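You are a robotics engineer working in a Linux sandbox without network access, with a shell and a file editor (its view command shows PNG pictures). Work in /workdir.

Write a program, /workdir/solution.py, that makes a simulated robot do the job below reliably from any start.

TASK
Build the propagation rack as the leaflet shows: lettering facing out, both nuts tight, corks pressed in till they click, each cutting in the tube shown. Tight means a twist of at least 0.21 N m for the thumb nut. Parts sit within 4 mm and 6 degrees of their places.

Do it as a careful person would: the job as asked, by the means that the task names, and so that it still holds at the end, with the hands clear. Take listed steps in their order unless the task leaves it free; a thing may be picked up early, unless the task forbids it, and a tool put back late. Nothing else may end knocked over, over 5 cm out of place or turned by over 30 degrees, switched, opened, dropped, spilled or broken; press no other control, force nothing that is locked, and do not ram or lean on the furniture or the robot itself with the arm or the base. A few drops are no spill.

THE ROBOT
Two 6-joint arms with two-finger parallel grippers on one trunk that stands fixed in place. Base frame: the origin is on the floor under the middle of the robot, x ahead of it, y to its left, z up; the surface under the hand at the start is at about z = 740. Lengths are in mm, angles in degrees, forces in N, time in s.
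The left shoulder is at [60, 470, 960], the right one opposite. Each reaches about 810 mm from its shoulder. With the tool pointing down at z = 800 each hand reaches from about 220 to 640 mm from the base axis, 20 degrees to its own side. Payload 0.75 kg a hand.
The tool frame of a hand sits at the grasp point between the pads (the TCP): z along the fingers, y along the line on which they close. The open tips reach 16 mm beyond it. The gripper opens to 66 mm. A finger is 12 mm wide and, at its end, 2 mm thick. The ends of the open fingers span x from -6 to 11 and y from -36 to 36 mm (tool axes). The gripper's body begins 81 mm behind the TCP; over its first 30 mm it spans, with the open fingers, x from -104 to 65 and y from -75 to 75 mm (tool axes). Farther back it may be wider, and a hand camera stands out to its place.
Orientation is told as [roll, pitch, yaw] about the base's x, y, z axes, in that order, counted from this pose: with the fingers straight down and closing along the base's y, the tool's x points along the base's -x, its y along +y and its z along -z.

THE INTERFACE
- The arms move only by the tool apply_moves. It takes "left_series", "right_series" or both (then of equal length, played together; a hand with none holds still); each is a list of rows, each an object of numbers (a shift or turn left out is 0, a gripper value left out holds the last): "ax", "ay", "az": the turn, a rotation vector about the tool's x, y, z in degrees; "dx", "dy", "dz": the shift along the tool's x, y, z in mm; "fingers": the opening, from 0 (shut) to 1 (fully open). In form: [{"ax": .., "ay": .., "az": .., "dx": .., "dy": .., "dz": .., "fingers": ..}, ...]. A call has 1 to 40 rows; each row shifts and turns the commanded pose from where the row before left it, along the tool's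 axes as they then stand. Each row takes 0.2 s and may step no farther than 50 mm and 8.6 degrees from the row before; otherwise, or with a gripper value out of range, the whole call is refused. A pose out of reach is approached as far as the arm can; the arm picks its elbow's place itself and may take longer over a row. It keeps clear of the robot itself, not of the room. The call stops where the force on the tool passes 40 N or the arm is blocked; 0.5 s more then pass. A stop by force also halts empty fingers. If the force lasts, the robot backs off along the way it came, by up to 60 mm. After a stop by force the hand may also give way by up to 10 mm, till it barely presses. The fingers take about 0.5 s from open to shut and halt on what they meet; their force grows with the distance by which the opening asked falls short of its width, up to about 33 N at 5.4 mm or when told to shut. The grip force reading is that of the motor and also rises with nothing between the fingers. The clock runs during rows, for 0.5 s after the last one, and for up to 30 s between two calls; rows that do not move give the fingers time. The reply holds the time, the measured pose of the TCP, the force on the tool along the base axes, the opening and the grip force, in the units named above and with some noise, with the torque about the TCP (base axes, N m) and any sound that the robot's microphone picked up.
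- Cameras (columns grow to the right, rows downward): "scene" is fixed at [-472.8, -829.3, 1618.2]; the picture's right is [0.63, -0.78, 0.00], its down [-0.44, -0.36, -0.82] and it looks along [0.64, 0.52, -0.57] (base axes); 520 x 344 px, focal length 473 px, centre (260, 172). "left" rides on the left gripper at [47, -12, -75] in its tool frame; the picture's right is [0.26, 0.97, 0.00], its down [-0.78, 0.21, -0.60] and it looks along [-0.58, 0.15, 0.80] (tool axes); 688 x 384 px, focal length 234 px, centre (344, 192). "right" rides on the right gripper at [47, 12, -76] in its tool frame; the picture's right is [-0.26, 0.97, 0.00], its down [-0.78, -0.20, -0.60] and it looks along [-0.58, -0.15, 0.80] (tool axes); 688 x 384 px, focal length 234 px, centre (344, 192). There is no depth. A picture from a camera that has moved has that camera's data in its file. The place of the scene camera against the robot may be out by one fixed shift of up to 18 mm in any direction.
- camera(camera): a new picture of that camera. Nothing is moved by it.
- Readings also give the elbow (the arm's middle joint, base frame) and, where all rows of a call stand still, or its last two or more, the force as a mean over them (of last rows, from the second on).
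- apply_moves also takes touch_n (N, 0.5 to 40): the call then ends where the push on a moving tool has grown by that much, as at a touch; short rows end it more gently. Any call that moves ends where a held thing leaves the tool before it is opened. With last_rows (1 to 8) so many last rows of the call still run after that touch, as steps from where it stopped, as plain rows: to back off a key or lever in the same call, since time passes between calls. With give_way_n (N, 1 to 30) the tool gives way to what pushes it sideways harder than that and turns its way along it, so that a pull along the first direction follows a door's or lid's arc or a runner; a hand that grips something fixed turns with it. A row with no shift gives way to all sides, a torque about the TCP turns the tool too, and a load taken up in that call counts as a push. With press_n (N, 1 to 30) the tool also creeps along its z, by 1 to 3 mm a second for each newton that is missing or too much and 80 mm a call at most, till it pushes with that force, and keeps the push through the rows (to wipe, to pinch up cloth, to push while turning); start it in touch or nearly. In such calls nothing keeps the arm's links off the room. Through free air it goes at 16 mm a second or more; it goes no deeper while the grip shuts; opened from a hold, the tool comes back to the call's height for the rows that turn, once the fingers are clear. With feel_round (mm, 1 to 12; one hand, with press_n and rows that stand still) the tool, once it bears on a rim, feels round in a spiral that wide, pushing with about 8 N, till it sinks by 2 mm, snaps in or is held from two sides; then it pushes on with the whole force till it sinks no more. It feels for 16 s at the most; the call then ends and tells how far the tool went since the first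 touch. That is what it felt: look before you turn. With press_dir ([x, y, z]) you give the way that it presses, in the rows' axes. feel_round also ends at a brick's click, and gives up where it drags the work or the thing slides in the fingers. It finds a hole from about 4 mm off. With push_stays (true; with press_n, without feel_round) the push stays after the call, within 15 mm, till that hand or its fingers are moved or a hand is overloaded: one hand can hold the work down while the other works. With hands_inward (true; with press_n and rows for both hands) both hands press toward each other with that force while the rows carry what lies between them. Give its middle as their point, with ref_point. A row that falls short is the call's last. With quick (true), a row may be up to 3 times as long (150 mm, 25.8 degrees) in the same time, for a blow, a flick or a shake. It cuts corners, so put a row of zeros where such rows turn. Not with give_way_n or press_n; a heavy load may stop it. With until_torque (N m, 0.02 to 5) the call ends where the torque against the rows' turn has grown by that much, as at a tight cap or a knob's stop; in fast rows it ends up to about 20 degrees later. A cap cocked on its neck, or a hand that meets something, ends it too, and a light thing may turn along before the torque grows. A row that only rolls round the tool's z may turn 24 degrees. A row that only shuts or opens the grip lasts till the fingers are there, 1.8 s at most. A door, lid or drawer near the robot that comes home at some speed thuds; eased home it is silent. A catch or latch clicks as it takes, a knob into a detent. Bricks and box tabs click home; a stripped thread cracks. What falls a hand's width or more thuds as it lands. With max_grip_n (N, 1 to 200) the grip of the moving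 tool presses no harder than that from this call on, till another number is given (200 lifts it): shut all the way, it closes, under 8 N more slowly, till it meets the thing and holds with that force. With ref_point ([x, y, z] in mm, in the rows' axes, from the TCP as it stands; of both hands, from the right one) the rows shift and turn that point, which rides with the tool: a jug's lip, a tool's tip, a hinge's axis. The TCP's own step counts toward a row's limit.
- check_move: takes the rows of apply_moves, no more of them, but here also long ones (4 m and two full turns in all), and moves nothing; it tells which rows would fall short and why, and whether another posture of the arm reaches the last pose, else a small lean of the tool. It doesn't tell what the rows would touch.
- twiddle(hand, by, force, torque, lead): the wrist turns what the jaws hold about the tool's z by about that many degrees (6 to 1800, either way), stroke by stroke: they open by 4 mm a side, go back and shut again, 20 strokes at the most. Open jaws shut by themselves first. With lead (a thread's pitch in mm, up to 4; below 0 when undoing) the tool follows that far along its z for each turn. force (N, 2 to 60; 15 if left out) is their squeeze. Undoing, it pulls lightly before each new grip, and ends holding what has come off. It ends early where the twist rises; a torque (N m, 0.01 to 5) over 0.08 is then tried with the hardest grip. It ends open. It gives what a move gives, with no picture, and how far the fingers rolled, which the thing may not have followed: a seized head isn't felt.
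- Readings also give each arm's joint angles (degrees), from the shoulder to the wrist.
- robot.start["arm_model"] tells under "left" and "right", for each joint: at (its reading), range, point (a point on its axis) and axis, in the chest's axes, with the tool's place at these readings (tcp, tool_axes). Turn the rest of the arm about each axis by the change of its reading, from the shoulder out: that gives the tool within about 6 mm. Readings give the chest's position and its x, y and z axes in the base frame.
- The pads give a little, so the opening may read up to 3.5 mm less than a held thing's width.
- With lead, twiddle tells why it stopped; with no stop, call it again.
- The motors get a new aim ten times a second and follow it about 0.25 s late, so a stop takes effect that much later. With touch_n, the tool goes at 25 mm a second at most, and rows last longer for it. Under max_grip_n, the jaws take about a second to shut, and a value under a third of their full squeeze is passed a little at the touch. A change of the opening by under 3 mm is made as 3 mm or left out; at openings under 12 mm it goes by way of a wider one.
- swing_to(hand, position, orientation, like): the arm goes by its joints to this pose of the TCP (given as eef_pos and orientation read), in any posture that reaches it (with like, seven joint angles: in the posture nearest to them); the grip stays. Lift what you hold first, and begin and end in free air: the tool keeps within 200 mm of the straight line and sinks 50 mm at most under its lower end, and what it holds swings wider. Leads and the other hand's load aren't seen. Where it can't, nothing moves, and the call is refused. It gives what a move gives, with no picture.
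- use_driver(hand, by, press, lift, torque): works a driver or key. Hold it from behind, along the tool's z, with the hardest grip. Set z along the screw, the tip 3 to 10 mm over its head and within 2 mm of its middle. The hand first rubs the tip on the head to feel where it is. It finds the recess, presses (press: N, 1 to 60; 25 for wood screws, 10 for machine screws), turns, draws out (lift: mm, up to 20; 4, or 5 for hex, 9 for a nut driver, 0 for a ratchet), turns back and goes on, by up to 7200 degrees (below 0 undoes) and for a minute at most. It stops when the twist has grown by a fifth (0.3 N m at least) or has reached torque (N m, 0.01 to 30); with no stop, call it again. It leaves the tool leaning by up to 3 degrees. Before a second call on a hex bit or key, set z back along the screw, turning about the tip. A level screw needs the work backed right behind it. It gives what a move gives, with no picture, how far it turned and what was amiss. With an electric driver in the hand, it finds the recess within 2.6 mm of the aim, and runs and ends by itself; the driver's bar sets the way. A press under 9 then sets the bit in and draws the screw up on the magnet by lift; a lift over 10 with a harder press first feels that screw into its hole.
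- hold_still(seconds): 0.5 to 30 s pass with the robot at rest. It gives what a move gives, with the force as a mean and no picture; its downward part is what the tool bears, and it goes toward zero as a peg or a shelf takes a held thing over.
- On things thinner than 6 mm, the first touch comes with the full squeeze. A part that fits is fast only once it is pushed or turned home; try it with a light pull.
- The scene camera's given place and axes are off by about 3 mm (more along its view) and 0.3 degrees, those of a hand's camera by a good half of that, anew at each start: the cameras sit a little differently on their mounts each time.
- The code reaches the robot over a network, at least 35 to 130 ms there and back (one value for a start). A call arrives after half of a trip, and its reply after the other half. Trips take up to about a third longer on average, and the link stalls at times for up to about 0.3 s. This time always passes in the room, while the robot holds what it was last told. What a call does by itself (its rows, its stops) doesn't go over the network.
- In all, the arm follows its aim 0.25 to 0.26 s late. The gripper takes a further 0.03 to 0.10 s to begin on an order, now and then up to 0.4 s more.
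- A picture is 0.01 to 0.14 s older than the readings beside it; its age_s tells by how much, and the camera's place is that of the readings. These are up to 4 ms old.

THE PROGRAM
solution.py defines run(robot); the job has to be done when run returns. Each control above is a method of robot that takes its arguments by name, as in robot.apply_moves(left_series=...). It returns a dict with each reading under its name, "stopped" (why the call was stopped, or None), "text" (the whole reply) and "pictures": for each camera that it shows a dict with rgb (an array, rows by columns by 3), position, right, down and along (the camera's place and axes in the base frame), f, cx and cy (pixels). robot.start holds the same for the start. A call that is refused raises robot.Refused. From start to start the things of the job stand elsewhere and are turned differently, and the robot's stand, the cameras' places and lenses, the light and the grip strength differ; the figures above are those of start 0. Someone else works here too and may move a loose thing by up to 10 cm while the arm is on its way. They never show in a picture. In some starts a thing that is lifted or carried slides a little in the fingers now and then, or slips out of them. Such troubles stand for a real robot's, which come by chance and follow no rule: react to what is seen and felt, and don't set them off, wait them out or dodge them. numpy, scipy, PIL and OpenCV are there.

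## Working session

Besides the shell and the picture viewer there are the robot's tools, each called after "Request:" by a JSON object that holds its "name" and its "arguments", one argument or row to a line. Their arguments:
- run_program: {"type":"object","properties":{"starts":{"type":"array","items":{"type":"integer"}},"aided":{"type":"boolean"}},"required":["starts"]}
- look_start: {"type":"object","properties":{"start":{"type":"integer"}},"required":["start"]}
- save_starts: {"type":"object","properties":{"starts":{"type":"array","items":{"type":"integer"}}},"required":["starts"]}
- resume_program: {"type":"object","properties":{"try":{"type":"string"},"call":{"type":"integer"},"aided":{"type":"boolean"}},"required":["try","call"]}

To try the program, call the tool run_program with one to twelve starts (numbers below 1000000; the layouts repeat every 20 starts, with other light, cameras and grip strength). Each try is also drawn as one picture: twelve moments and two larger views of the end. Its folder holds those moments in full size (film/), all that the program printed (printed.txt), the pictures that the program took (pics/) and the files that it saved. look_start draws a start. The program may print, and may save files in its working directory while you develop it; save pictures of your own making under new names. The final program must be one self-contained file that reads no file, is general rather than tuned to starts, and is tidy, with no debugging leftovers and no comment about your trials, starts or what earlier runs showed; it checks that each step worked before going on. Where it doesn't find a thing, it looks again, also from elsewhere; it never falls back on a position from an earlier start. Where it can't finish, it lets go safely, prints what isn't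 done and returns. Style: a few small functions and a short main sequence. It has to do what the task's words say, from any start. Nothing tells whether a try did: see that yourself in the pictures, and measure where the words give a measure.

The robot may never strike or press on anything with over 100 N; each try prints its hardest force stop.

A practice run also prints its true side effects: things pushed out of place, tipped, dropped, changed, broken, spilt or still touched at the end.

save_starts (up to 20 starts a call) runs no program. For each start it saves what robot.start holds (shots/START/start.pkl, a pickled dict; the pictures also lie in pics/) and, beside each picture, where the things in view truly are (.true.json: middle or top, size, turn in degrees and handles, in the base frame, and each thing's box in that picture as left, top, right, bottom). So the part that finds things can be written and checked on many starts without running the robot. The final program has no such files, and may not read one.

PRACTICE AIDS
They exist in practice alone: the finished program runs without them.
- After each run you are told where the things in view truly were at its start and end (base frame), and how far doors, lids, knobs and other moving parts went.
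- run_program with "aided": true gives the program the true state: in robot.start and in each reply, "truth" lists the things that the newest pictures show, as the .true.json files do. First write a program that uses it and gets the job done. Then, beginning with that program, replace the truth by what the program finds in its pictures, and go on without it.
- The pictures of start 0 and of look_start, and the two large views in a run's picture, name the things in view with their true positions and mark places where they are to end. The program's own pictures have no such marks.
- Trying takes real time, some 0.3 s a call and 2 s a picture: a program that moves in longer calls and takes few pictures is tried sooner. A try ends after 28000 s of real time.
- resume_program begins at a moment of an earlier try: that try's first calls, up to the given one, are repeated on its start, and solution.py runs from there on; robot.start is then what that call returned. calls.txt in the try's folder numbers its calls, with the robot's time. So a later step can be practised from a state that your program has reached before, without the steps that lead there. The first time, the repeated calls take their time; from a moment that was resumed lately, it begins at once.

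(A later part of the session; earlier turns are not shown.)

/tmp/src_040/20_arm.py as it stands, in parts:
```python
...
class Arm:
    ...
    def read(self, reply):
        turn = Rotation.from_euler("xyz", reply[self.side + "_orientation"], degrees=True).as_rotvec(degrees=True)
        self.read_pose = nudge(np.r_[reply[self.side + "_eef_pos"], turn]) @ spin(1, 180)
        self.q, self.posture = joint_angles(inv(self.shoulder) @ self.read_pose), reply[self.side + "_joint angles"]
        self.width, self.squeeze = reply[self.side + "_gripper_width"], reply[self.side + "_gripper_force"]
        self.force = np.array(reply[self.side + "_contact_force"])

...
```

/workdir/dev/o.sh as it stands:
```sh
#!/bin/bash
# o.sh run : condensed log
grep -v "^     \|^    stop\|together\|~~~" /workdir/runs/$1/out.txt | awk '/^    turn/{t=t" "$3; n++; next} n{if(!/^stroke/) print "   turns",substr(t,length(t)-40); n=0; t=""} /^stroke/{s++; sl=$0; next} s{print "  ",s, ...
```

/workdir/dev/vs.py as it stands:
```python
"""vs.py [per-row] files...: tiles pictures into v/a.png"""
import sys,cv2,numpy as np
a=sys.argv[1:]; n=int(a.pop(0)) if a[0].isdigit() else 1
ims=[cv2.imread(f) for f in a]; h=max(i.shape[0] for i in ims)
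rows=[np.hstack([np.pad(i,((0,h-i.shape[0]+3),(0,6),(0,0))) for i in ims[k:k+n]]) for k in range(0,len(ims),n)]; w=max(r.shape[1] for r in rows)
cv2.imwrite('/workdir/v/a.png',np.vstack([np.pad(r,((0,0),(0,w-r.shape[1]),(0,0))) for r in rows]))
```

View /workdir/v/a.png

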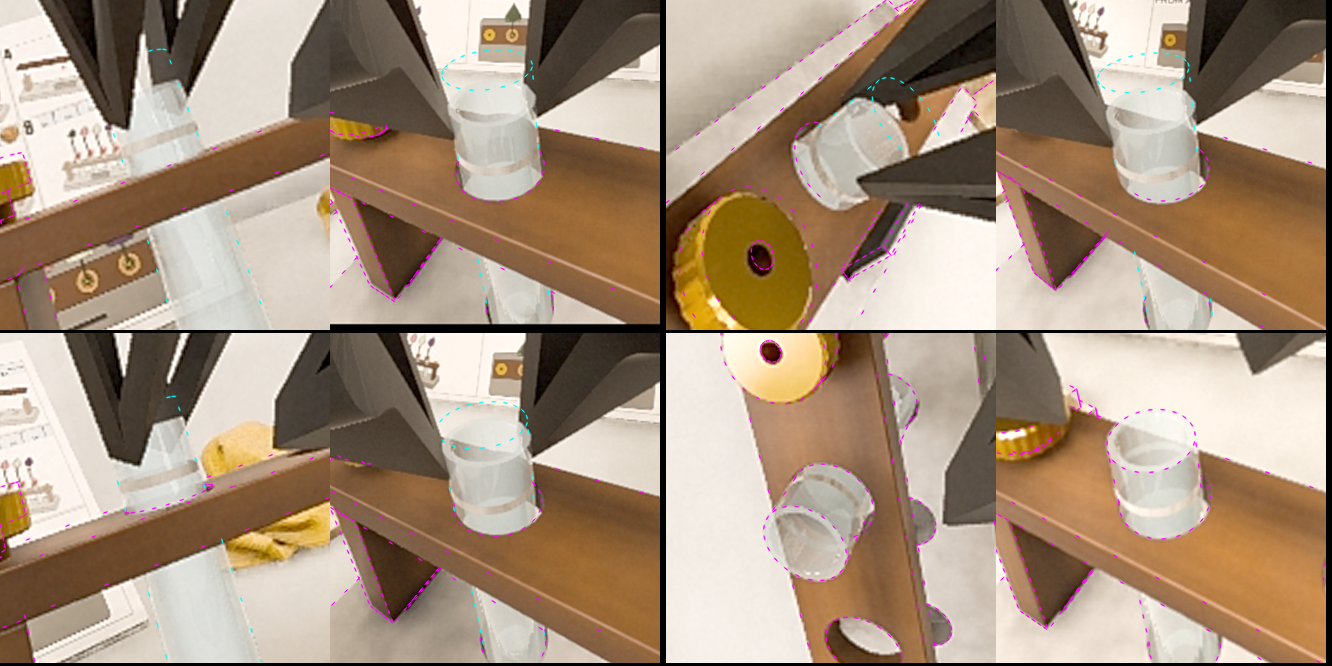

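```bash
cd /workdir; python3 dev/vs.py 1 runs/040_start306/snap/024_take_tube.png runs/040_start306/snap/025_up_tube.png runs/040_start306/snap/026_in_tube.png; cat src/40_fit.py
```

```text
# ---------------------------------------------------------------- fitting a model to pictures

class Thing:
    """A thing of the job.  While an arm holds it, `grip` is its pose in that arm's tool frame."""

    def __init__(self, name, shape, pose=None):
        self.name, self.shape, self.rest = name, shape, pose
        self.arm = self.grip = self.width = self.margin = self.colours = self.last = None

    @property
    def pose(self):
        return self.arm.tool() @ self.grip if self.arm else self.rest

    @pose.setter
    def pose(self, pose):
        self.rest, self.grip = pose, inv(self.arm.tool()) @ pose if self.arm else None

    def pose_in(self, shot):
        return self.arm.tool(shot.hands[self.arm][0]) @ self.grip if self.arm else self.rest

    def points(self):
        return put(self.pose, self.shape.skin[::3])


def edge_clues(shape, pose, pivot, shot, blockers, reach):
    """For each edge point in view: how far it moves across the edge, in pixels, for a step about
    the pivot, and the offsets and strengths of the three best edges that the picture has there."""
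    points, steps, out, tones = shape.outline(put(inv(pose), shot.eye))
    points, steps, out = put(pose, points), steps @ pose[:3, :3].T, out @ pose[:3, :3].T
    seen = shot.inside(shot.pixels(points))
    if seen.any():
        seen[seen] = ~hidden(shot.blockers, shot.eye, points[seen], 1.0)
    if seen.any():
        own = [] if shape is TUBE else placed(shape.solids, pose)
        seen[seen] = ~hidden(blockers + own, shot.eye, points[seen], -0.4)
    if not seen.any():
        return None
    points, steps, out, tones = points[seen], steps[seen], out[seen], tones[seen]
    pixels = shot.pixels(points)
    along = (shot.pixels(points + steps / 10) - pixels) * 10
    weight, along = np.minimum(norm(along, axis=1) / 4, 1.5), unit(along)
    across = along[:, ::-1] * [1, -1]
    across *= np.where(((shot.pixels(points + out / 10) - pixels) * across).sum(1) < 0, -1, 1)[:, None]
    line = (pixels[:, None] + np.arange(-reach - 3, reach + 4)[:, None] * across[:, None]).astype(np.float32)
    colours = sum(cv2.remap(shot.rgb, line + np.float32(side * along[:, None]), None, cv2.INTER_LINEAR,
                            borderMode=cv2.BORDER_REPLICATE).astype(np.float32) for side in (-1.2, 0, 1.2)) / 3
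    change = colours[:, 3:-1] - colours[:, 1:-3]
    grey = change.mean(2)
    contrast = np.sqrt(grey ** 2 + 2 * ((change - grey[..., None]) ** 2).sum(2))
    before, here, after = contrast[:, :-2], contrast[:, 1:-1], contrast[:, 2:]
    offsets = np.arange(-reach, reach + 1) + (after - before) / np.maximum(4 * here - 2 * before - 2 * after, 1e-3)
    power = here / (colours[:, 3:-3].mean(2) + 30)
    strength = np.where((here > before) & (here >= after), power ** 2 / (power ** 2 + 0.07 ** 2), 0)
    for tone in set(tones):
        level = shot.level(tone, colours[tones == tone])
        inner, outer, rim = level[:, 1:-5], level[:, 5:-1], out[tones == tone].any(1)[:, None]
        stands_out = 1 - 0.45 * outer * (tone not in (GREY, PINE, GLASS))
        least = {BRASS: 0.45, CORK: 0.3}.get(tone, 0.2)     # brass may glare white
        strength[tones == tone] *= least + (1 - least) * np.where(rim, inner * stands_out, np.maximum(inner, outer))
    best = np.argsort(-strength, 1)[:, :3]
    depth = (points - shot.eye) @ shot.pose[:3, 2]
    gain = np.c_[across * shot.f, -((pixels - shot.centre) * across).sum(1)] / depth[:, None]
    gain = gain @ shot.pose[:3, :3].T @ pivot[:3, :3]
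    slopes = np.c_[gain, np.radians(np.cross(put(inv(pivot), points), gain))]
    return slopes, np.take_along_axis(offsets, best, 1), np.take_along_axis(strength, best, 1), weight, pixels, across


def best_step(slopes, offsets, strength, weight, spread):
    """Tries many steps of about this spread and narrows down on the one that meets most edges."""
    random = np.random.default_rng(0)
    few = random.permutation(len(weight))[:250]
    slopes, offsets, strength, weight = (a[few].astype(np.float32) for a in (slopes, offsets, strength, weight))
    middle, scatter = np.zeros(6), np.diag(spread ** 2)
    for count in (900, 400, 300, 200):
        steps = np.vstack([middle, random.multivariate_normal(middle, scatter, count)])
        moved = steps.astype(np.float32) @ slopes.T
        blur = np.clip(moved.std(0).mean() / 3, 0.8, 2.5)
        score = (strength / (1 + ((moved[..., None] - offsets) / blur) ** 2)).max(2) @ weight / weight.sum()
        score -= 0.006 * ((steps / spread) ** 2).sum(1)
        elite = steps[np.argsort(-score)[:count // 25]]
        middle, scatter = elite[0], np.cov(elite.T) * 0.7 + scatter * 0.03
    return middle


class Fit:
    """The pose of a shape that suits the pictures best, starting from a pose that is good to `spread`
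    (three shifts and three turns about the pivot).  `match` is the share of its edges found there;
    `normal` and `pull` are its equations."""

    def __init__(self, shape, pose, shots, spread, around=(), pivot=None):
        spread, step = np.array(spread, float) + 1e-3, np.zeros(6)
        pivot = pose if pivot is None else pivot
        self.pose, self.step, self.match, self.seen = pose, step, 0.0, 0.0
        self.normal, self.pull = np.zeros((6, 6)), np.zeros(6)
        scenes = [(shot, in_sight(around, shot, shape)) for shot in shots]
        wide = spread[:3].max() + np.radians(spread[3:].max()) * norm(put(inv(pivot) @ pose, shape.skin), axis=1).max()
        for stage in range(3):
            moved = pivot @ nudge(step)
            clues = [edge_clues(shape, moved @ inv(pivot) @ pose, moved, shot, blockers,
                                4 if stage else int(np.clip(2.5 * wide * shot.f / norm(moved[:3, 3] - shot.eye), 4, 28)))
                     for shot, blockers in scenes]
            if not any(clues):
                return
            slopes, offsets, strength, weight = (np.concatenate(c) for c in list(zip(*filter(None, clues)))[:4])
            change = np.zeros(6) if stage else best_step(slopes, offsets, strength, weight, spread)
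            for blur in (1.5, 1.0, 0.8):
                misses = offsets - (slopes @ change)[:, None]
                trust = strength / (1 + (misses / blur) ** 2) ** 2
                miss, trust = np.take_along_axis(misses, trust.argmax(1)[:, None], 1)[:, 0], trust.max(1) * weight / 1.5
                normal = slopes.T * trust @ slopes
                change = change + np.linalg.solve(normal + np.diag(spread ** -2), slopes.T @ (trust * miss) - (step + change) / spread ** 2)
            step = step_between(np.eye(4), nudge(step) @ nudge(change))
        self.step, self.pose, self.seen = step, pivot @ nudge(step) @ inv(pivot) @ pose, weight.sum()
        self.match = (strength * (abs(misses) < 1.2)).max(1) @ weight / self.seen
        self.normal, self.pull = normal, normal @ step + step / spread ** 2


def fit_together(world, arm, plays, shots):
    """Fits things to several pictures at once, as this arm sees them.  A play is a list of things that
    move together, a pivot and a spread; each picture by the other arm has some play of its own.
    Gives the evidence for each play's first thing."""
    leaders = list(plays)
    plays = leaders + [([shot], plays[-1][1], [1.2, 1.2, 1.2, .15, .15, .15]) for shot in shots if shot.arm is not arm]
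    total = np.zeros(6 * len(plays))
    for breadth in (1.3, 0.4):
        normal, pull = np.eye(len(total)), -total
        for ((thing, *_), pivot, _), shot in itertools.product(leaders, shots):
            rows = np.hstack([((thing in members) - (shot in members)) * adjoint(inv(pivot) @ centre) * spread
                              for members, centre, spread in plays])
            fit = Fit(thing.shape, thing.pose_in(shot), [shot], breadth * norm(rows, axis=1), world.but(thing), pivot)
            trust = ramp(fit.match, .2, .6)
            normal, pull = normal + trust * rows.T @ fit.normal @ rows, pull + trust * rows.T @ fit.pull
        change = np.linalg.solve(normal, pull)
        total += change
        for (members, centre, spread), step in zip(plays, change.reshape(-1, 6)):
            for member in members:
                member.pose = centre @ nudge(step * spread) @ inv(centre) @ member.pose
    matches = [evidence(world, thing, shots) for (thing, *_), _, _ in leaders]
    note("  together", "".join("\n     %s %s" % (getattr(m[0], "name", "shot"), t * sp) for (m, _, sp), t in zip(plays, total.reshape(-1, 6))), np.array(matches))
    return matches


def evidence(world, thing, shots):
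    """By how much the share of the thing's edges that these pictures show in their places is enough."""
    clues = [edge_clues(thing.shape, thing.pose_in(shot), shift(), shot, in_sight(world.but(thing), shot, thing.shape), 3)
             for shot in shots]
    found = sum((strength * (abs(offsets) < 1.2)).max(1) @ weight for _, offsets, strength, weight, *_ in filter(None, clues))
    return found / (sum(clue[3].sum() for clue in filter(None, clues)) + 1) - ENOUGH[thing.shape]


def in_sight(things, shot, sought):
    """All that can hide this shape in this picture, but for the hands.  Only a tube shows through a tube."""
    solids = [np.array([[0, 0, 1, -TABLE + 2.0]])]
    for thing in things:
        if thing.shape is not TUBE or sought is not TUBE:
            solids += placed(thing.shape.solids, thing.pose_in(shot))
    return solids
```

View /workdir/v/a.png

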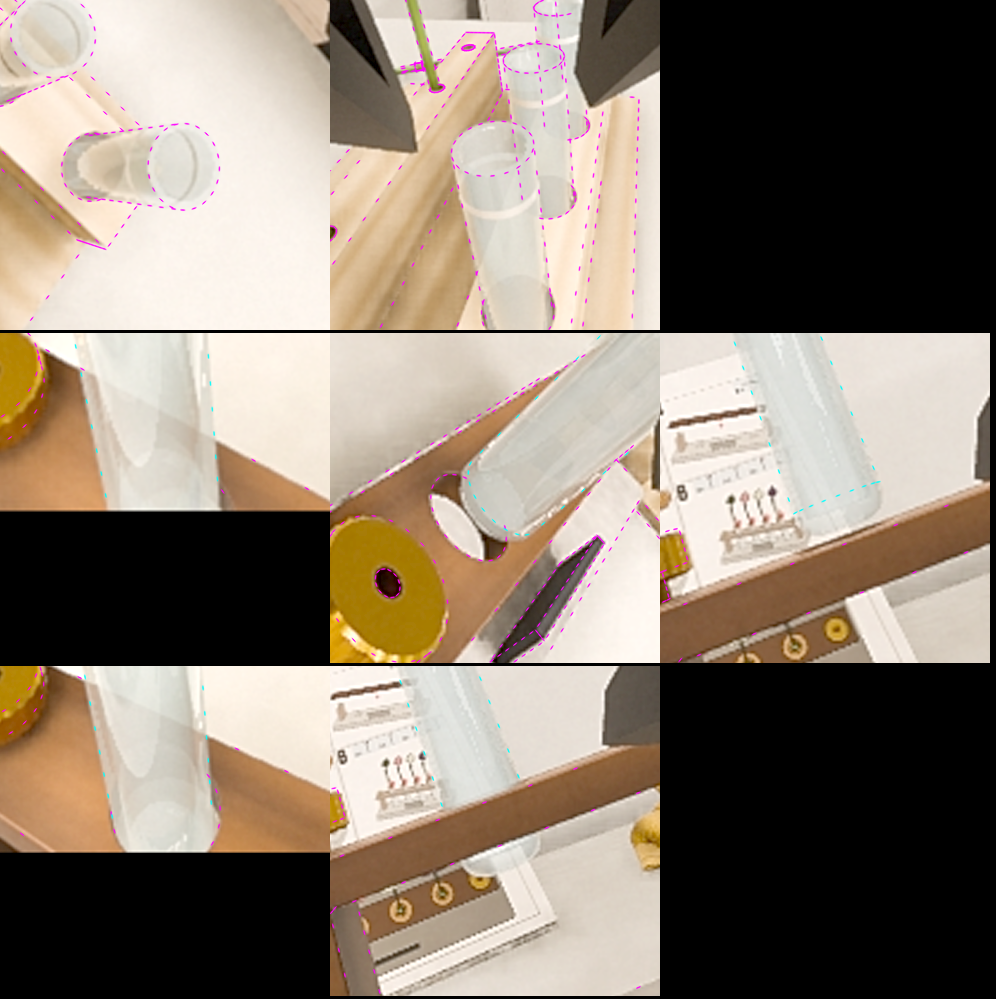

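```bash
cd /workdir; for s in 300 312; do echo == $s; dev/o.sh 040_start$s 150 | awk '/STEP tube/{c++} c==4' | awk '/STEP cork/{exit} 1' | cut -c1-150; done; echo == 307; dev/o.sh 040_start307 150 | awk '/STEP upright/{c++} c==1' | cut -c1-150; echo == 305;  dev/o.sh 040_start305 150 | awk '/STEP cork/{c++} c==1' | cut -c1-150; echo == 334;  dev/o.sh 040_start334 150 | awk '/STEP cork/{c++} c==2' | cut -c1-150
```

```text
== 300
STEP tube state 10 call 1135 t 2096
  plan tube 1.45 inf
take tube right lean 0.13 width 25.0
    settled 50.87 [-1.15  0.2  -0.    0.06  0.11 -0.03]
  shut [ 0.01  0.59 -0.17 -0.1  -0.02  0.26] 24.1
  slid? [-0.07  1.94  1.33 -0.09 -0.54  0.02] 0.6
    settled 105.2 [ 0.91  1.09  0.03 -0.15  0.23  0.15]
  worked 82.19 14
TROUBLE tube the tube does not go in
  plan tube 0.2 inf
  slid? [ 0.09  0.73  0.99  0.3  -0.08  0.01] 0.63
    settled 107.42 [-1.27 -0.9  -0.    0.3  -0.22  0.16]
  worked 73.3 0
  slid? [-0.14 -0.04 -0.43 -0.02  0.03 -0.  ] 0.75
  entered [ 0.25 -0.21 72.3  -0.23  0.02 -0.03] 0.5
  worked -0.34 2
  on rack tube [-0.16  0.07 -0.21 -0.09 -0.24 -0.19]
== 312
STEP tube state 10 call 953 t 1758
  plan tube 1.66 inf
take tube right lean 14.11 width 25.0
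    settled 49.1 [-0.6   0.82  0.    0.04  0.19 -0.12]
  shut [-1.04 -1.02  1.22  0.05 -0.33 -0.01] 24.1
  slid? [ 2.5   0.   -0.15 -0.55 -2.42  0.16] 0.41
    settled 97.83 [ 1.58 -1.33 -0.38  0.02  0.23  0.07]
  worked 75.09 0
  slid? [ 1.14  0.11  5.22 -0.08  0.25  0.03] 0.53
  entered [-0.95  0.19 68.38  0.15  0.15 -0.18] 0.28
  worked 5.65 14
TROUBLE tube the tube does not go in
  plan tube 0.2 inf
  slid? [ 0.38 -0.47  0.44  0.43  0.04 -0.13] 0.43
    settled 107.16 [ 1.03  1.79 -0.26  0.    0.37 -0.06]
  worked 73.05 0
  slid? [-0.08  0.27  0.02  0.11 -0.04 -0.02] 0.63
  entered [-0.76 -0.41 72.06 -0.62  0.4   0.08] 0.37
  worked 0.06 2
  on rack tube [ 0.04 -0.43 -0.22  0.67 -0.06 -0.15]
== 307
STEP upright state 2 call 122 t 207
  plan upright inf 3.03
take upright left lean 0.41 width 44.0
    settled 51.85 [ 0.46 -2.2  -0.    0.41  0.24  0.2 ]
  shut [-0.72 -0.61  0.37  0.21  0.05 -0.  ] 42.8
  slid? [-0.    0.01  0.03 -0.03 -0.02  0.14] 0.77
    settled 28.41 [ 0.66 -0.15  0.01  0.13  0.13  0.18]
  down [ 0.39  0.35 -0.28  0.07 -0.27  0.03]
  plan upright 1.46 inf
take upright right lean 14.81 width 44.0
    settled 47.56 [-0.42 -1.38  0.    0.05 -0.35 -0.06]
  shut [ 1.66  1.37 -0.26  0.26  0.62 -0.14] 42.8
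  slid? [-1.88 -1.54 10.08  2.39  5.85  0.94] 0.7
    settled 30.17 [-0.45  1.58 -0.32 -0.33 -0.25 -0.4 ]
  worked 18.47 14
TROUBLE upright the upright does not go in
  plan upright 0.16 inf
  slid? [-0.97 -0.43  1.36  0.92  8.74  0.58] 0.45
  slid? [ 1.49 -0.5   3.05  0.72  3.    0.57] 0.45
    settled 38.6 [-0.17  1.26 -0.15  0.28  0.09 -0.41]
  worked 17.38 14
TROUBLE upright the upright does not go in
  plan upright 0.17 inf
  slid? [-1.48 -0.69 -0.    1.24  9.87  1.22] 0.58
    settled 36.93 [ 0.95 -1.68  0.25  0.    0.28  0.31]
  worked 0.62 2
  on rack upright [ 0.11 -0.4   0.07  0.18 -0.11 -0.02]
== 305
STEP cork state 11 call 1141 t 2011
  plan cork 6.37 7.28
take cork right lean 41.17 width 30.0
    settled 46.37 [ 1.49  1.42  0.    0.19  0.36 -0.28]
  shut [-1.14 -0.42  0.15  0.78  0.06  0.09] 28.8
  slid? [ 1.06 -1.09 -0.4   0.08  0.45 -0.06] 0.6
    settled 25.56 [ 0.14  1.37  0.2  -0.44 -0.08 -0.18]
  worked -0.35 2
  on rack cork [ 0.62 -1.13 -0.01 -0.01  0.03 -0.28]
  on rack cork [ 0.89 -4.8   0.67  0.    0.   -0.28]
TROUBLE cork the cork is not where it was
fit cork [ 439.21 -160.52  863.16] 0.06 0.73 243.28 [0.73]
  plan cork 1.88 inf
take cork right lean 0.05 width 30.0
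    settled 50.55 [ 1.4  -0.26 -0.    0.15  0.01 -0.12]
  shut [ 0.42 -0.91  0.45  0.13 -0.25 -0.  ] 28.1
  slid? [-1.46  0.37 -0.93  0.41 -1.45  0.  ] 0.58
    settled 26.27 [ 1.47 -0.63  0.02  0.27 -0.03 -0.02]
  worked 6.93 14
TROUBLE cork the cork does not go in
  plan cork 0.24 inf
  slid? [1.19 0.5  0.95 0.26 0.97 0.  ] 0.7
    settled 32.94 [ 1.48  1.06 -0.01  0.06  0.15  0.32]
  worked -0.22 2
  on rack cork [-0.1   0.88  0.58 -0.04 -0.13  0.28]
  on rack cork [-0.08  0.99  0.83 -0.14 -0.11  0.28]
    settled 29.45 [-1.02  1.04  0.   -0.01  0.08 -0.22]
   push 28.5 [ 1.6  1.1 28.1] -3.01
== 334
STEP cork state 12 call 1208 t 2121
  plan cork 3.13 inf
take cork left lean 30.13 width 30.0
    settled 49.71 [-0.05  0.37  0.   -0.    0.19 -0.16]
  shut [ 0.7   0.63 -0.9  -0.36  0.09  0.02] 29.0
  slid? [-0.25 -0.18 -0.71  0.07  0.    0.04] 0.47
    settled 29.84 [-0.4   0.72 -0.27 -0.07 -0.24 -0.05]
  worked -0.06 2
  on rack cork [ 0.34  0.31  0.01 -0.18  0.06  0.01]
  on rack cork [ 0.25  0.39  0.1  -0.23  0.16  0.01]
    settled 24.63 [ 0.75  0.49 -0.44 -0.13  0.03 -0.1 ]
   push 84.5 [-5.4  5.5 17.7] -0.98
TROUBLE cork the cork does not click
  on rack cork [-0.04  0.29  0.36 -0.22  0.07  0.02]
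    settled 54.25 [ 1.03  1.87 -0.64 -0.15  0.33 -0.15]
   push 84.5 [ 1.1  0.4 20.8] -1.65
```

```bash
cd /workdir; awk '/STEP cork/{c++} c==2' runs/040_start334/out.txt | grep -E "push|TROUBLE|stop" | tail -110 | cut -c1-100 | paste - - ; grep -n -i "heard\|snap" runs/040_start334/calls.txt | head; ls runs/040_start307/snap | head -24;  ls runs/040_start305/snap | grep cork | head
```

```text
    stop 0.79 [ 1.05 -0.7  -0.08] -0.41	    stop -3.29 [ 1.41 -0.97  3.43] -0.02
    stop -3.79 [ 1.21 -1.07  3.73] -0.02	    stop 18 [ 0.34 -1.16  0.36] -0.11
    stop 11 [-1.76  0.49 -3.47] -0.07	    stop 6 [-2.03  0.53 -2.2 ] -0.07
    stop 3 [-1.71  0.32  0.81] -0.07	    stop 0 [-0.61 -0.13  2.65] -0.13
    stop -1.35 [-0.59 -0.14  2.31] -0.14	   push 4.0 [ 1.7 -2.7  3.1] 0.96
    stop -4.85 [ 1.86 -1.03  5.01] -0.45	   push 7.5 [ 8.5 -7.9  5.6] 0.15
    stop -8.35 [ 1.1  -0.38  8.17] -0.45	   push 11.0 [ 1.7 -1.4  5.3] -0.18
    stop -11.85 [ 1.12 -1.48 11.82] 0.05	   push 14.5 [ 7.6 -9.3  7.8] -0.03
    stop -15.35 [ 1.02 -1.38 15.32] 0.05	   push 18.0 [ 7.1 -8.   7.3] -0.03
    stop -18.85 [ 1.24 -1.49 18.83] 0.04	   push 21.5 [ 6.8 -7.5  8.9] -0.02
    stop -22.35 [ 0.86 -0.97 22.23] -0.01	   push 25.0 [ 0.4 -1.9  7. ] -0.12
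    stop -25.85 [ 0.01 -0.13 25.57] 0.03	   push 28.5 [ 8.1 -6.8  9.4] -0.28
    stop -29.35 [ 0.28 -0.37 29.11] 0.03	   push 32.0 [ 6.6 -6.7 10.4] -0.25
    stop -32.85 [ 0.26 -0.26 32.59] 0.03	   push 35.5 [ 6.7 -6.   9.9] -0.26
    stop -36.35 [ 0.31 -0.31 36.13] 0.12	   push 39.0 [ 6.  -7.2 10.4] -0.22
    stop -39.85 [-0.1   0.21 39.52] 0.02	   push 42.5 [-4.1  2.9  9.9] -0.33
    stop -43.35 [-0.63  0.96 42.99] -0.07	   push 46.0 [-3.1  4.1 10.9] -0.36
    stop -46.85 [ 0.22  0.05 46.68] -0.09	   push 49.5 [ 6.5 -6.5 12.1] -0.17
    stop -50.35 [ 0.33 -0.08 50.19] 0.01	   push 53.0 [ 4.2 -5.  12.7] -0.16
    stop -53.85 [ 0.43 -0.08 53.69] 0.01	   push 56.5 [ 2.6 -3.3 12.4] -0.16
    stop -57.35 [ 0.43 -0.08 57.19] 0.01	   push 60.0 [ 1.9 -3.5 13.1] -0.16
    stop -60.85 [ 0.43 -0.08 60.59] 0.01	   push 63.5 [ 2.6 -3.1 13.6] -0.26
    stop -64.35 [ 0.77 -0.31 64.22] 0.01	   push 67.0 [ 1.1 -1.5 13.7] -0.13
    stop -67.85 [ 0.07 -0.02 67.32] 0.11	   push 70.5 [-3.1  2.2 13.3] -0.53
    stop -71.35 [ 0.89 -0.54 71.03] 0.1	   push 74.0 [-0.8 -1.  15.3] -0.32
    stop -74.85 [ 2.07 -1.8  74.49] 0.1	   push 77.5 [ 1.  -1.9 16.9] -0.36
    stop -78.35 [ 1.98 -0.85 77.47] -0.05	   push 81.0 [-2.2  1.6 18.1] -0.88
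    stop -81.85 [ 1.49 -1.22 80.87] 0.06	   push 84.5 [-5.4  5.5 17.7] -0.98
TROUBLE cork the cork does not click	    stop 18 [ 0.77  1.05 -0.82] -0.06
    stop 11 [ 0.78  1.13 -0.01] -0.07	    stop 6 [-0.07 -0.39  0.64] 0.22
    stop 3 [-0.18 -0.8   2.84] 0.32	    stop 0 [-0.21 -0.79  5.53] 0.32
    stop 1.53 [-0.42 -0.69  2.1 ] 0.42	   push 4.0 [ 2.2 -3.4  2.7] 3.63
    stop -1.97 [0.35 1.12 2.87] 0.12	   push 7.5 [ 1.6 -0.5  2.5] 0.9
    stop -5.47 [0.14 0.92 5.37] -0.03	   push 11.0 [-5.9  5.3  1.3] -0.1
    stop -8.97 [0.02 0.9  8.88] 0.02	   push 14.5 [-3.8  4.   3.5] -0.1
    stop -12.47 [ 0.99  0.14 12.31] 0.01	   push 18.0 [-4.1  3.8  3.3] -0.16
    stop -15.97 [ 1.41 -0.28 15.82] 0.01	   push 21.5 [-2.2  1.6  4.5] -0.15
    stop -19.47 [ 1.67 -0.72 19.36] 0.01	   push 25.0 [ 1.3 -2.6  6.2] -0.11
    stop -22.97 [ 2.73 -1.53 22.71] 0.4	   push 28.5 [ 4.5 -5.6  8.7] -0.26
    stop -26.47 [ 2.67 -1.4  26.23] 0.4	   push 32.0 [ 5.1 -5.9  8.4] -0.25
    stop -29.97 [ 2.67 -1.29 29.62] 0.3	   push 35.5 [ 5.5 -4.8  8.2] -0.35
    stop -33.47 [ 2.55 -1.27 33.11] 0.3	   push 39.0 [ 2.9 -5.2  8. ] -0.36
    stop -36.97 [ 2.67 -1.29 36.62] 0.3	   push 42.5 [ 6.6 -7.  10. ] -0.35
    stop -40.47 [ 1.97 -0.93 39.84] 0.3	   push 46.0 [ 2.9 -2.9  9.6] -0.63
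    stop -43.97 [ 2.03 -0.84 43.33] 0.35	   push 49.5 [ 2.8 -3.5  9.8] -0.64
    stop -47.47 [ 1.55  0.93 46.91] 0.4	   push 53.0 [-1.2  0.7  9.3] -0.56
    stop -50.97 [ 1.25 -0.39 50.57] 0.79	   push 56.5 [ 2.6 -2.4 11.4] -0.41
    stop -54.47 [ 1.21 -0.29 53.96] 0.85	   push 60.0 [ 3.  -2.9 11.5] -0.51
    stop -57.97 [ 1.14 -0.14 57.18] 0.79	   push 63.5 [-3.5  2.7 12.1] -0.79
    stop -61.47 [ 1.64 -0.14 60.78] 0.79	   push 67.0 [-4.2  4.9 14. ] -0.69
    stop -64.97 [ 2.53 -0.88 64.04] 0.6	   push 70.5 [ 0.2  0.6 15.3] -0.94
    stop -68.47 [ 2.28 -0.49 67.23] 0.6	   push 74.0 [ 0.3  0.  15.1] -1.24
    stop -71.97 [ 2.63 -0.62 70.75] 0.5	   push 77.5 [ 4.  -3.8 17.7] -1.22
    stop -75.47 [ 2.34 -0.44 74.04] 0.55	   push 81.0 [ 0.9  0.  20. ] -1.43
    stop -78.97 [ 2.52 -0.22 77.33] 0.7	   push 84.5 [ 1.1  0.4 20.8] -1.65
001_take_name_plate.png
002_up_name_plate.png
003_seated_name_plate.png
004_take_upright.png
005_take_upright.png
006_up_upright.png
007_stuck_upright.png
008_up_upright.png
009_stuck_upright.png
010_up_upright.png
011_seated_upright.png
012_take_upright.png
013_up_upright.png
014_seated_upright.png
015_take_rail.png
016_up_rail.png
017_seated_rail.png
018_take_thumb_nut.png
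019_up_thumb_nut.png
020_seated_thumb_nut.png
021_take_thumb_nut.png
022_closer_thumb_nut.png
023_take_thumb_nut.png
024_take_thumb_nut.png
001_closer_cork.png
038_take_cork.png
039_up_cork.png
040_seated_cork.png
041_amiss_cork.png
042_closer_cork.png
043_take_cork.png
044_up_cork.png
045_stuck_cork.png
046_up_cork.png
```

```bash
cd /workdir; python3 - <<'E'
import glob,re
for f in sorted(glob.glob('runs/04*_start*/out.txt')+glob.glob('runs/039_start*/out.txt')+glob.glob('runs/038_start*/out.txt')):
    L=open(f).read().split('\n'); res=[]; last=None; fit=None
    for i,l in enumerate(L):
        if l.startswith('   push'):
            last=l
        elif last and (l.startswith('STEP') or l.startswith('TROUBLE')):
            v=[float(x) for x in re.findall(r'-?\d+\.?\d*',last)]
            res.append("%d/%.0f%s"%(v[0],v[3],'!' if l.startswith('TROUBLE') else '')); last=None
    print(f.split('/')[1],' '.join(res))
E
```

```text
038_start34 28/16 49/23 32/16 32/24
038_start54 35/18 39/17 49/24 28/18
039_start219 
039_start220 
039_start221 
039_start223 
039_start226 
039_start230 
040_start300 25/24 21/20 18/15 35/23
040_start303 35/29 42/29 46/21 35/18
040_start305 28/28 25/19 35/25 32/18
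040_start306 32/26 32/24 25/15 32/20
040_start307 25/24 11/14 35/26 18/13
040_start309 18/14 21/17 46/26 18/14
040_start310 28/25 21/18 32/19 32/24
040_start312 32/21 49/26 42/24 35/25
040_start314 25/16 46/22 21/14 25/17
040_start318 21/19 39/26 46/27 35/22
040_start319 25/24 21/21 21/19 35/28
040_start334 39/20 84/18! 84/21 32/18 28/19
```

```bash
cd /workdir; cat dev/t_rec.py; grep -n "STEP cork" runs/040_start334/out.txt;  python3 dev/t_rec.py 040_start334 1250 1327 left | cut -c1-200 | awk 'NR%3==0'; python3 dev/t_rec.py 040_start334 1250 1327 right | cut -c1-200 | awk 'NR%6==0'
```

```text
import sys,pickle,numpy as np
sys.path.insert(0,'/workdir/dev'); from sol import *
np.set_printoptions(precision=2,suppress=True,linewidth=200)
L=pickle.load(open('/workdir/runs/%s/rec.pkl'%sys.argv[1],'rb')); a,b=int(sys.argv[2]),int(sys.argv[3]); side=sys.argv[4]
for i in range(a,b):
    n,k,r=L[i]
    if not isinstance(r,dict) or side+'_eef_pos' not in r: print(i,n); continue
    rows=k.get(side+'_series')
    print(i,n,len(rows) if rows else '-',np.array([sum(x.get(c,0) for x in rows) for c in('dx','dy','dz')]) if rows else '', 't',r['time'],np.array(r[side+'_eef_pos']),np.array(r[side+'_joint angles']),np.array(r[side+'_contact_force']),r['stopped'])
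1064:STEP cork state 11 call 1138 t 1998
1142:STEP cork state 12 call 1208 t 2121
1302:STEP cork state 13 call 1327 t 2320
1374:STEP cork state 14 call 1396 t 2443
1252 hold_still -  t 2208.3 [507.9  32.8 916. ] [ 39.7  40.7   0.   61.   18.7  52.3 141.4] [ 10.4 -10.5  -1.4] None
1255 apply_moves 2 [0 0 0] t 2217.3 [515.8   9.2 918.5] [45.7 44.1  0.  53.9 -1.4 52.1  1.7] [-0.9  0.6  2.7] None
1258 apply_moves 2 [0 0 0] t 2220.9 [515.3   8.7 915.9] [45.7 44.3  0.  54.1 -1.2 51.9  1.7] [ 1.3 -1.9  2.5] None
1261 apply_moves 5 [4.08 0.23 6.06] t 2224.8 [512.4   6.1 899. ] [46.1 45.   0.  56.  -1.5 49.3  2.3] [ 1.1 -1.9  2.4] None
1264 apply_moves 5 [1.21 0.41 3.3 ] t 2229.3 [513.5   5.5 894.1] [46.  45.5  0.  56.2 -1.6 48.4  2.3] [-1.9  1.8  2. ] None
1267 apply_moves 4 [ 2.73 -0.35  2.44] t 2233.4 [515.    5.3 891.2] [46.1 45.5  0.  57.  -2.1 46.9  2.9] [ 1.7 -1.4  5.3] None
1270 apply_moves 4 [2.53 0.11 2.55] t 2237.5 [515.1   4.3 891.3] [46.  45.4  0.  57.4 -1.8 46.2  2.3] [ 6.8 -7.5  8.9] None
1273 apply_moves 4 [ 1.75 -0.    3.03] t 2241.6 [514.    5.5 891. ] [46.  44.6  0.  59.  -1.8 44.8  2.2] [ 6.6 -6.7 10.4] None
1276 apply_moves 4 [ 1.9  -0.04  2.94] t 2245.8 [513.6   6.1 890.9] [46.  44.3  0.  59.6 -1.8 44.3  2.3] [-4.1  2.9  9.9] None
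1279 apply_moves 4 [ 1.76 -0.15  3.02] t 2249.9 [513.9   5.9 891. ] [46.  44.2  0.  60.1 -1.9 43.4  2.4] [ 4.2 -5.  12.7] None
1282 apply_moves 4 [ 1.85 -0.18  2.95] t 2254.1 [514.    5.9 890.9] [46.  44.2  0.  60.2 -1.9 43.3  2.4] [ 2.6 -3.1 13.6] None
1285 apply_moves 4 [ 1.68 -0.06  3.04] t 2258.2 [514.4   5.5 890.8] [46.  44.1  0.  60.3 -1.7 42.9  2.1] [-0.8 -1.  15.3] None
1288 apply_moves 4 [ 2.53 -0.45  2.48] t 2262.3 [515.    4.9 890.1] [45.9 44.2  0.  60.4 -1.5 42.5  2. ] [-5.4  5.5 17.7] None
1291 apply_moves 4 [3.72 0.32 2.66] t 2268.0 [510.1   9.3 949.5] [46.  42.4  0.  51.  -1.1 57.1  2. ] [ 8.2 -9.6  0.1] None
1294 camera
1297 apply_moves 12 [22.98  1.48 35.75] t 2277.6 [514.1   6.  909. ] [46.  44.9  0.  54.4 -1.5 51.   2.1] [ 1.6 -2.1  3.3] None
1300 apply_moves 4 [1.78 0.15 2.84] t 2282.1 [513.2   4.3 897.6] [46.  45.4  0.  55.7 -1.  48.9  1.6] [-0.3  1.   3.3] None
1303 apply_moves 4 [1.85 0.44 2.99] t 2286.2 [513.7   6.1 892.7] [46.  45.5  0.  56.4 -1.5 48.3  2. ] [ 1.6 -0.5  2.5] None
1306 apply_moves 4 [ 1.5  -0.37  3.21] t 2290.3 [514.3   5.2 891.6] [46.  45.7  0.  56.4 -1.4 47.9  2.1] [-4.1  3.8  3.3] None
1309 apply_moves 4 [ 2.53 -0.35  2.55] t 2294.4 [515.9   3.7 891.4] [45.9 45.7  0.  56.6 -1.  46.7  1.4] [ 4.5 -5.6  8.7] None
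1312 apply_moves 4 [ 2.98 -0.49  2.26] t 2298.5 [515.8   4.  891.3] [45.8 45.7  0.  56.7 -0.6 46.7  1.2] [ 2.9 -5.2  8. ] None
1315 apply_moves 4 [ 2.57 -0.34  2.51] t 2302.6 [515.3   4.5 891. ] [45.7 45.4  0.  57.3 -0.3 46.3  1.1] [ 2.8 -3.5  9.8] None
1318 apply_moves 4 [ 2.09 -0.26  2.79] t 2306.7 [514.5   5.1 891.1] [45.6 45.2  0.  57.8  0.2 45.9  0.3] [ 3.  -2.9 11.5] None
1321 apply_moves 4 [ 2.11 -0.48  2.77] t 2310.8 [515.8   4.7 890.6] [45.4 45.2  0.  57.9  0.9 45.3  0.1] [ 0.2  0.6 15.3] None
1324 apply_moves 4 [ 2.56 -0.64  2.47] t 2314.9 [515.7   5.2 890.1] [45.2 45.1  0.  58.2  1.5 45.2 -0.2] [ 0.9  0.  20. ] None
1255 apply_moves -  t 2217.3 [412.1   5.2 924.1] [ 69.6  45.3   0.   63.2 -60.1  72.   74.1] [-0.8 -2.9  1.7] None
1261 apply_moves -  t 2224.8 [412.4   5.2 923.9] [ 69.6  45.3   0.   63.2 -60.1  72.   74.1] [-1.1 -1.7  1.5] None
1267 apply_moves -  t 2233.4 [412.6   5.1 923.6] [ 69.6  45.4   0.   63.2 -60.1  72.   74.1] [ 0.1 -1.7  0.5] None
1273 apply_moves -  t 2241.6 [412.8   4.7 923.4] [ 69.6  45.4   0.   63.2 -60.1  72.   74.1] [-0.8 -1.3  0.6] None
1279 apply_moves -  t 2249.9 [412.9   4.6 923.2] [ 69.5  45.4   0.   63.2 -60.2  72.   74.2] [-0.4 -1.3  1.1] None
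1285 apply_moves -  t 2258.2 [413.2   4.7 923. ] [ 69.5  45.4   0.   63.2 -60.2  72.   74.2] [-0.9 -0.5  0.9] None
1291 apply_moves -  t 2268.0 [413.2   4.6 922.9] [ 69.5  45.5   0.   63.2 -60.2  72.   74.2] [-0.8 -0.6  0.3] None
1297 apply_moves -  t 2277.6 [413.3   4.6 922.8] [ 69.5  45.5   0.   63.2 -60.2  72.   74.2] [ 0.1 -1.9  0.2] None
1303 apply_moves -  t 2286.2 [413.4   4.6 922.9] [ 69.5  45.5   0.   63.1 -60.2  72.   74.2] [-0.5 -0.5 -0.8] None
1309 apply_moves -  t 2294.4 [413.5   4.6 922.9] [ 69.5  45.5   0.   63.1 -60.2  72.   74.2] [-0.7 -0.3  0.3] None
1315 apply_moves -  t 2302.6 [413.5   4.6 922.9] [ 69.5  45.5   0.   63.1 -60.2  72.   74.2] [-0.1 -0.8  0.2] None
1321 apply_moves -  t 2310.8 [413.6   4.6 922.8] [ 69.5  45.5   0.   63.1 -60.2  72.   74.2] [0.2 0.1 0.2] None
```

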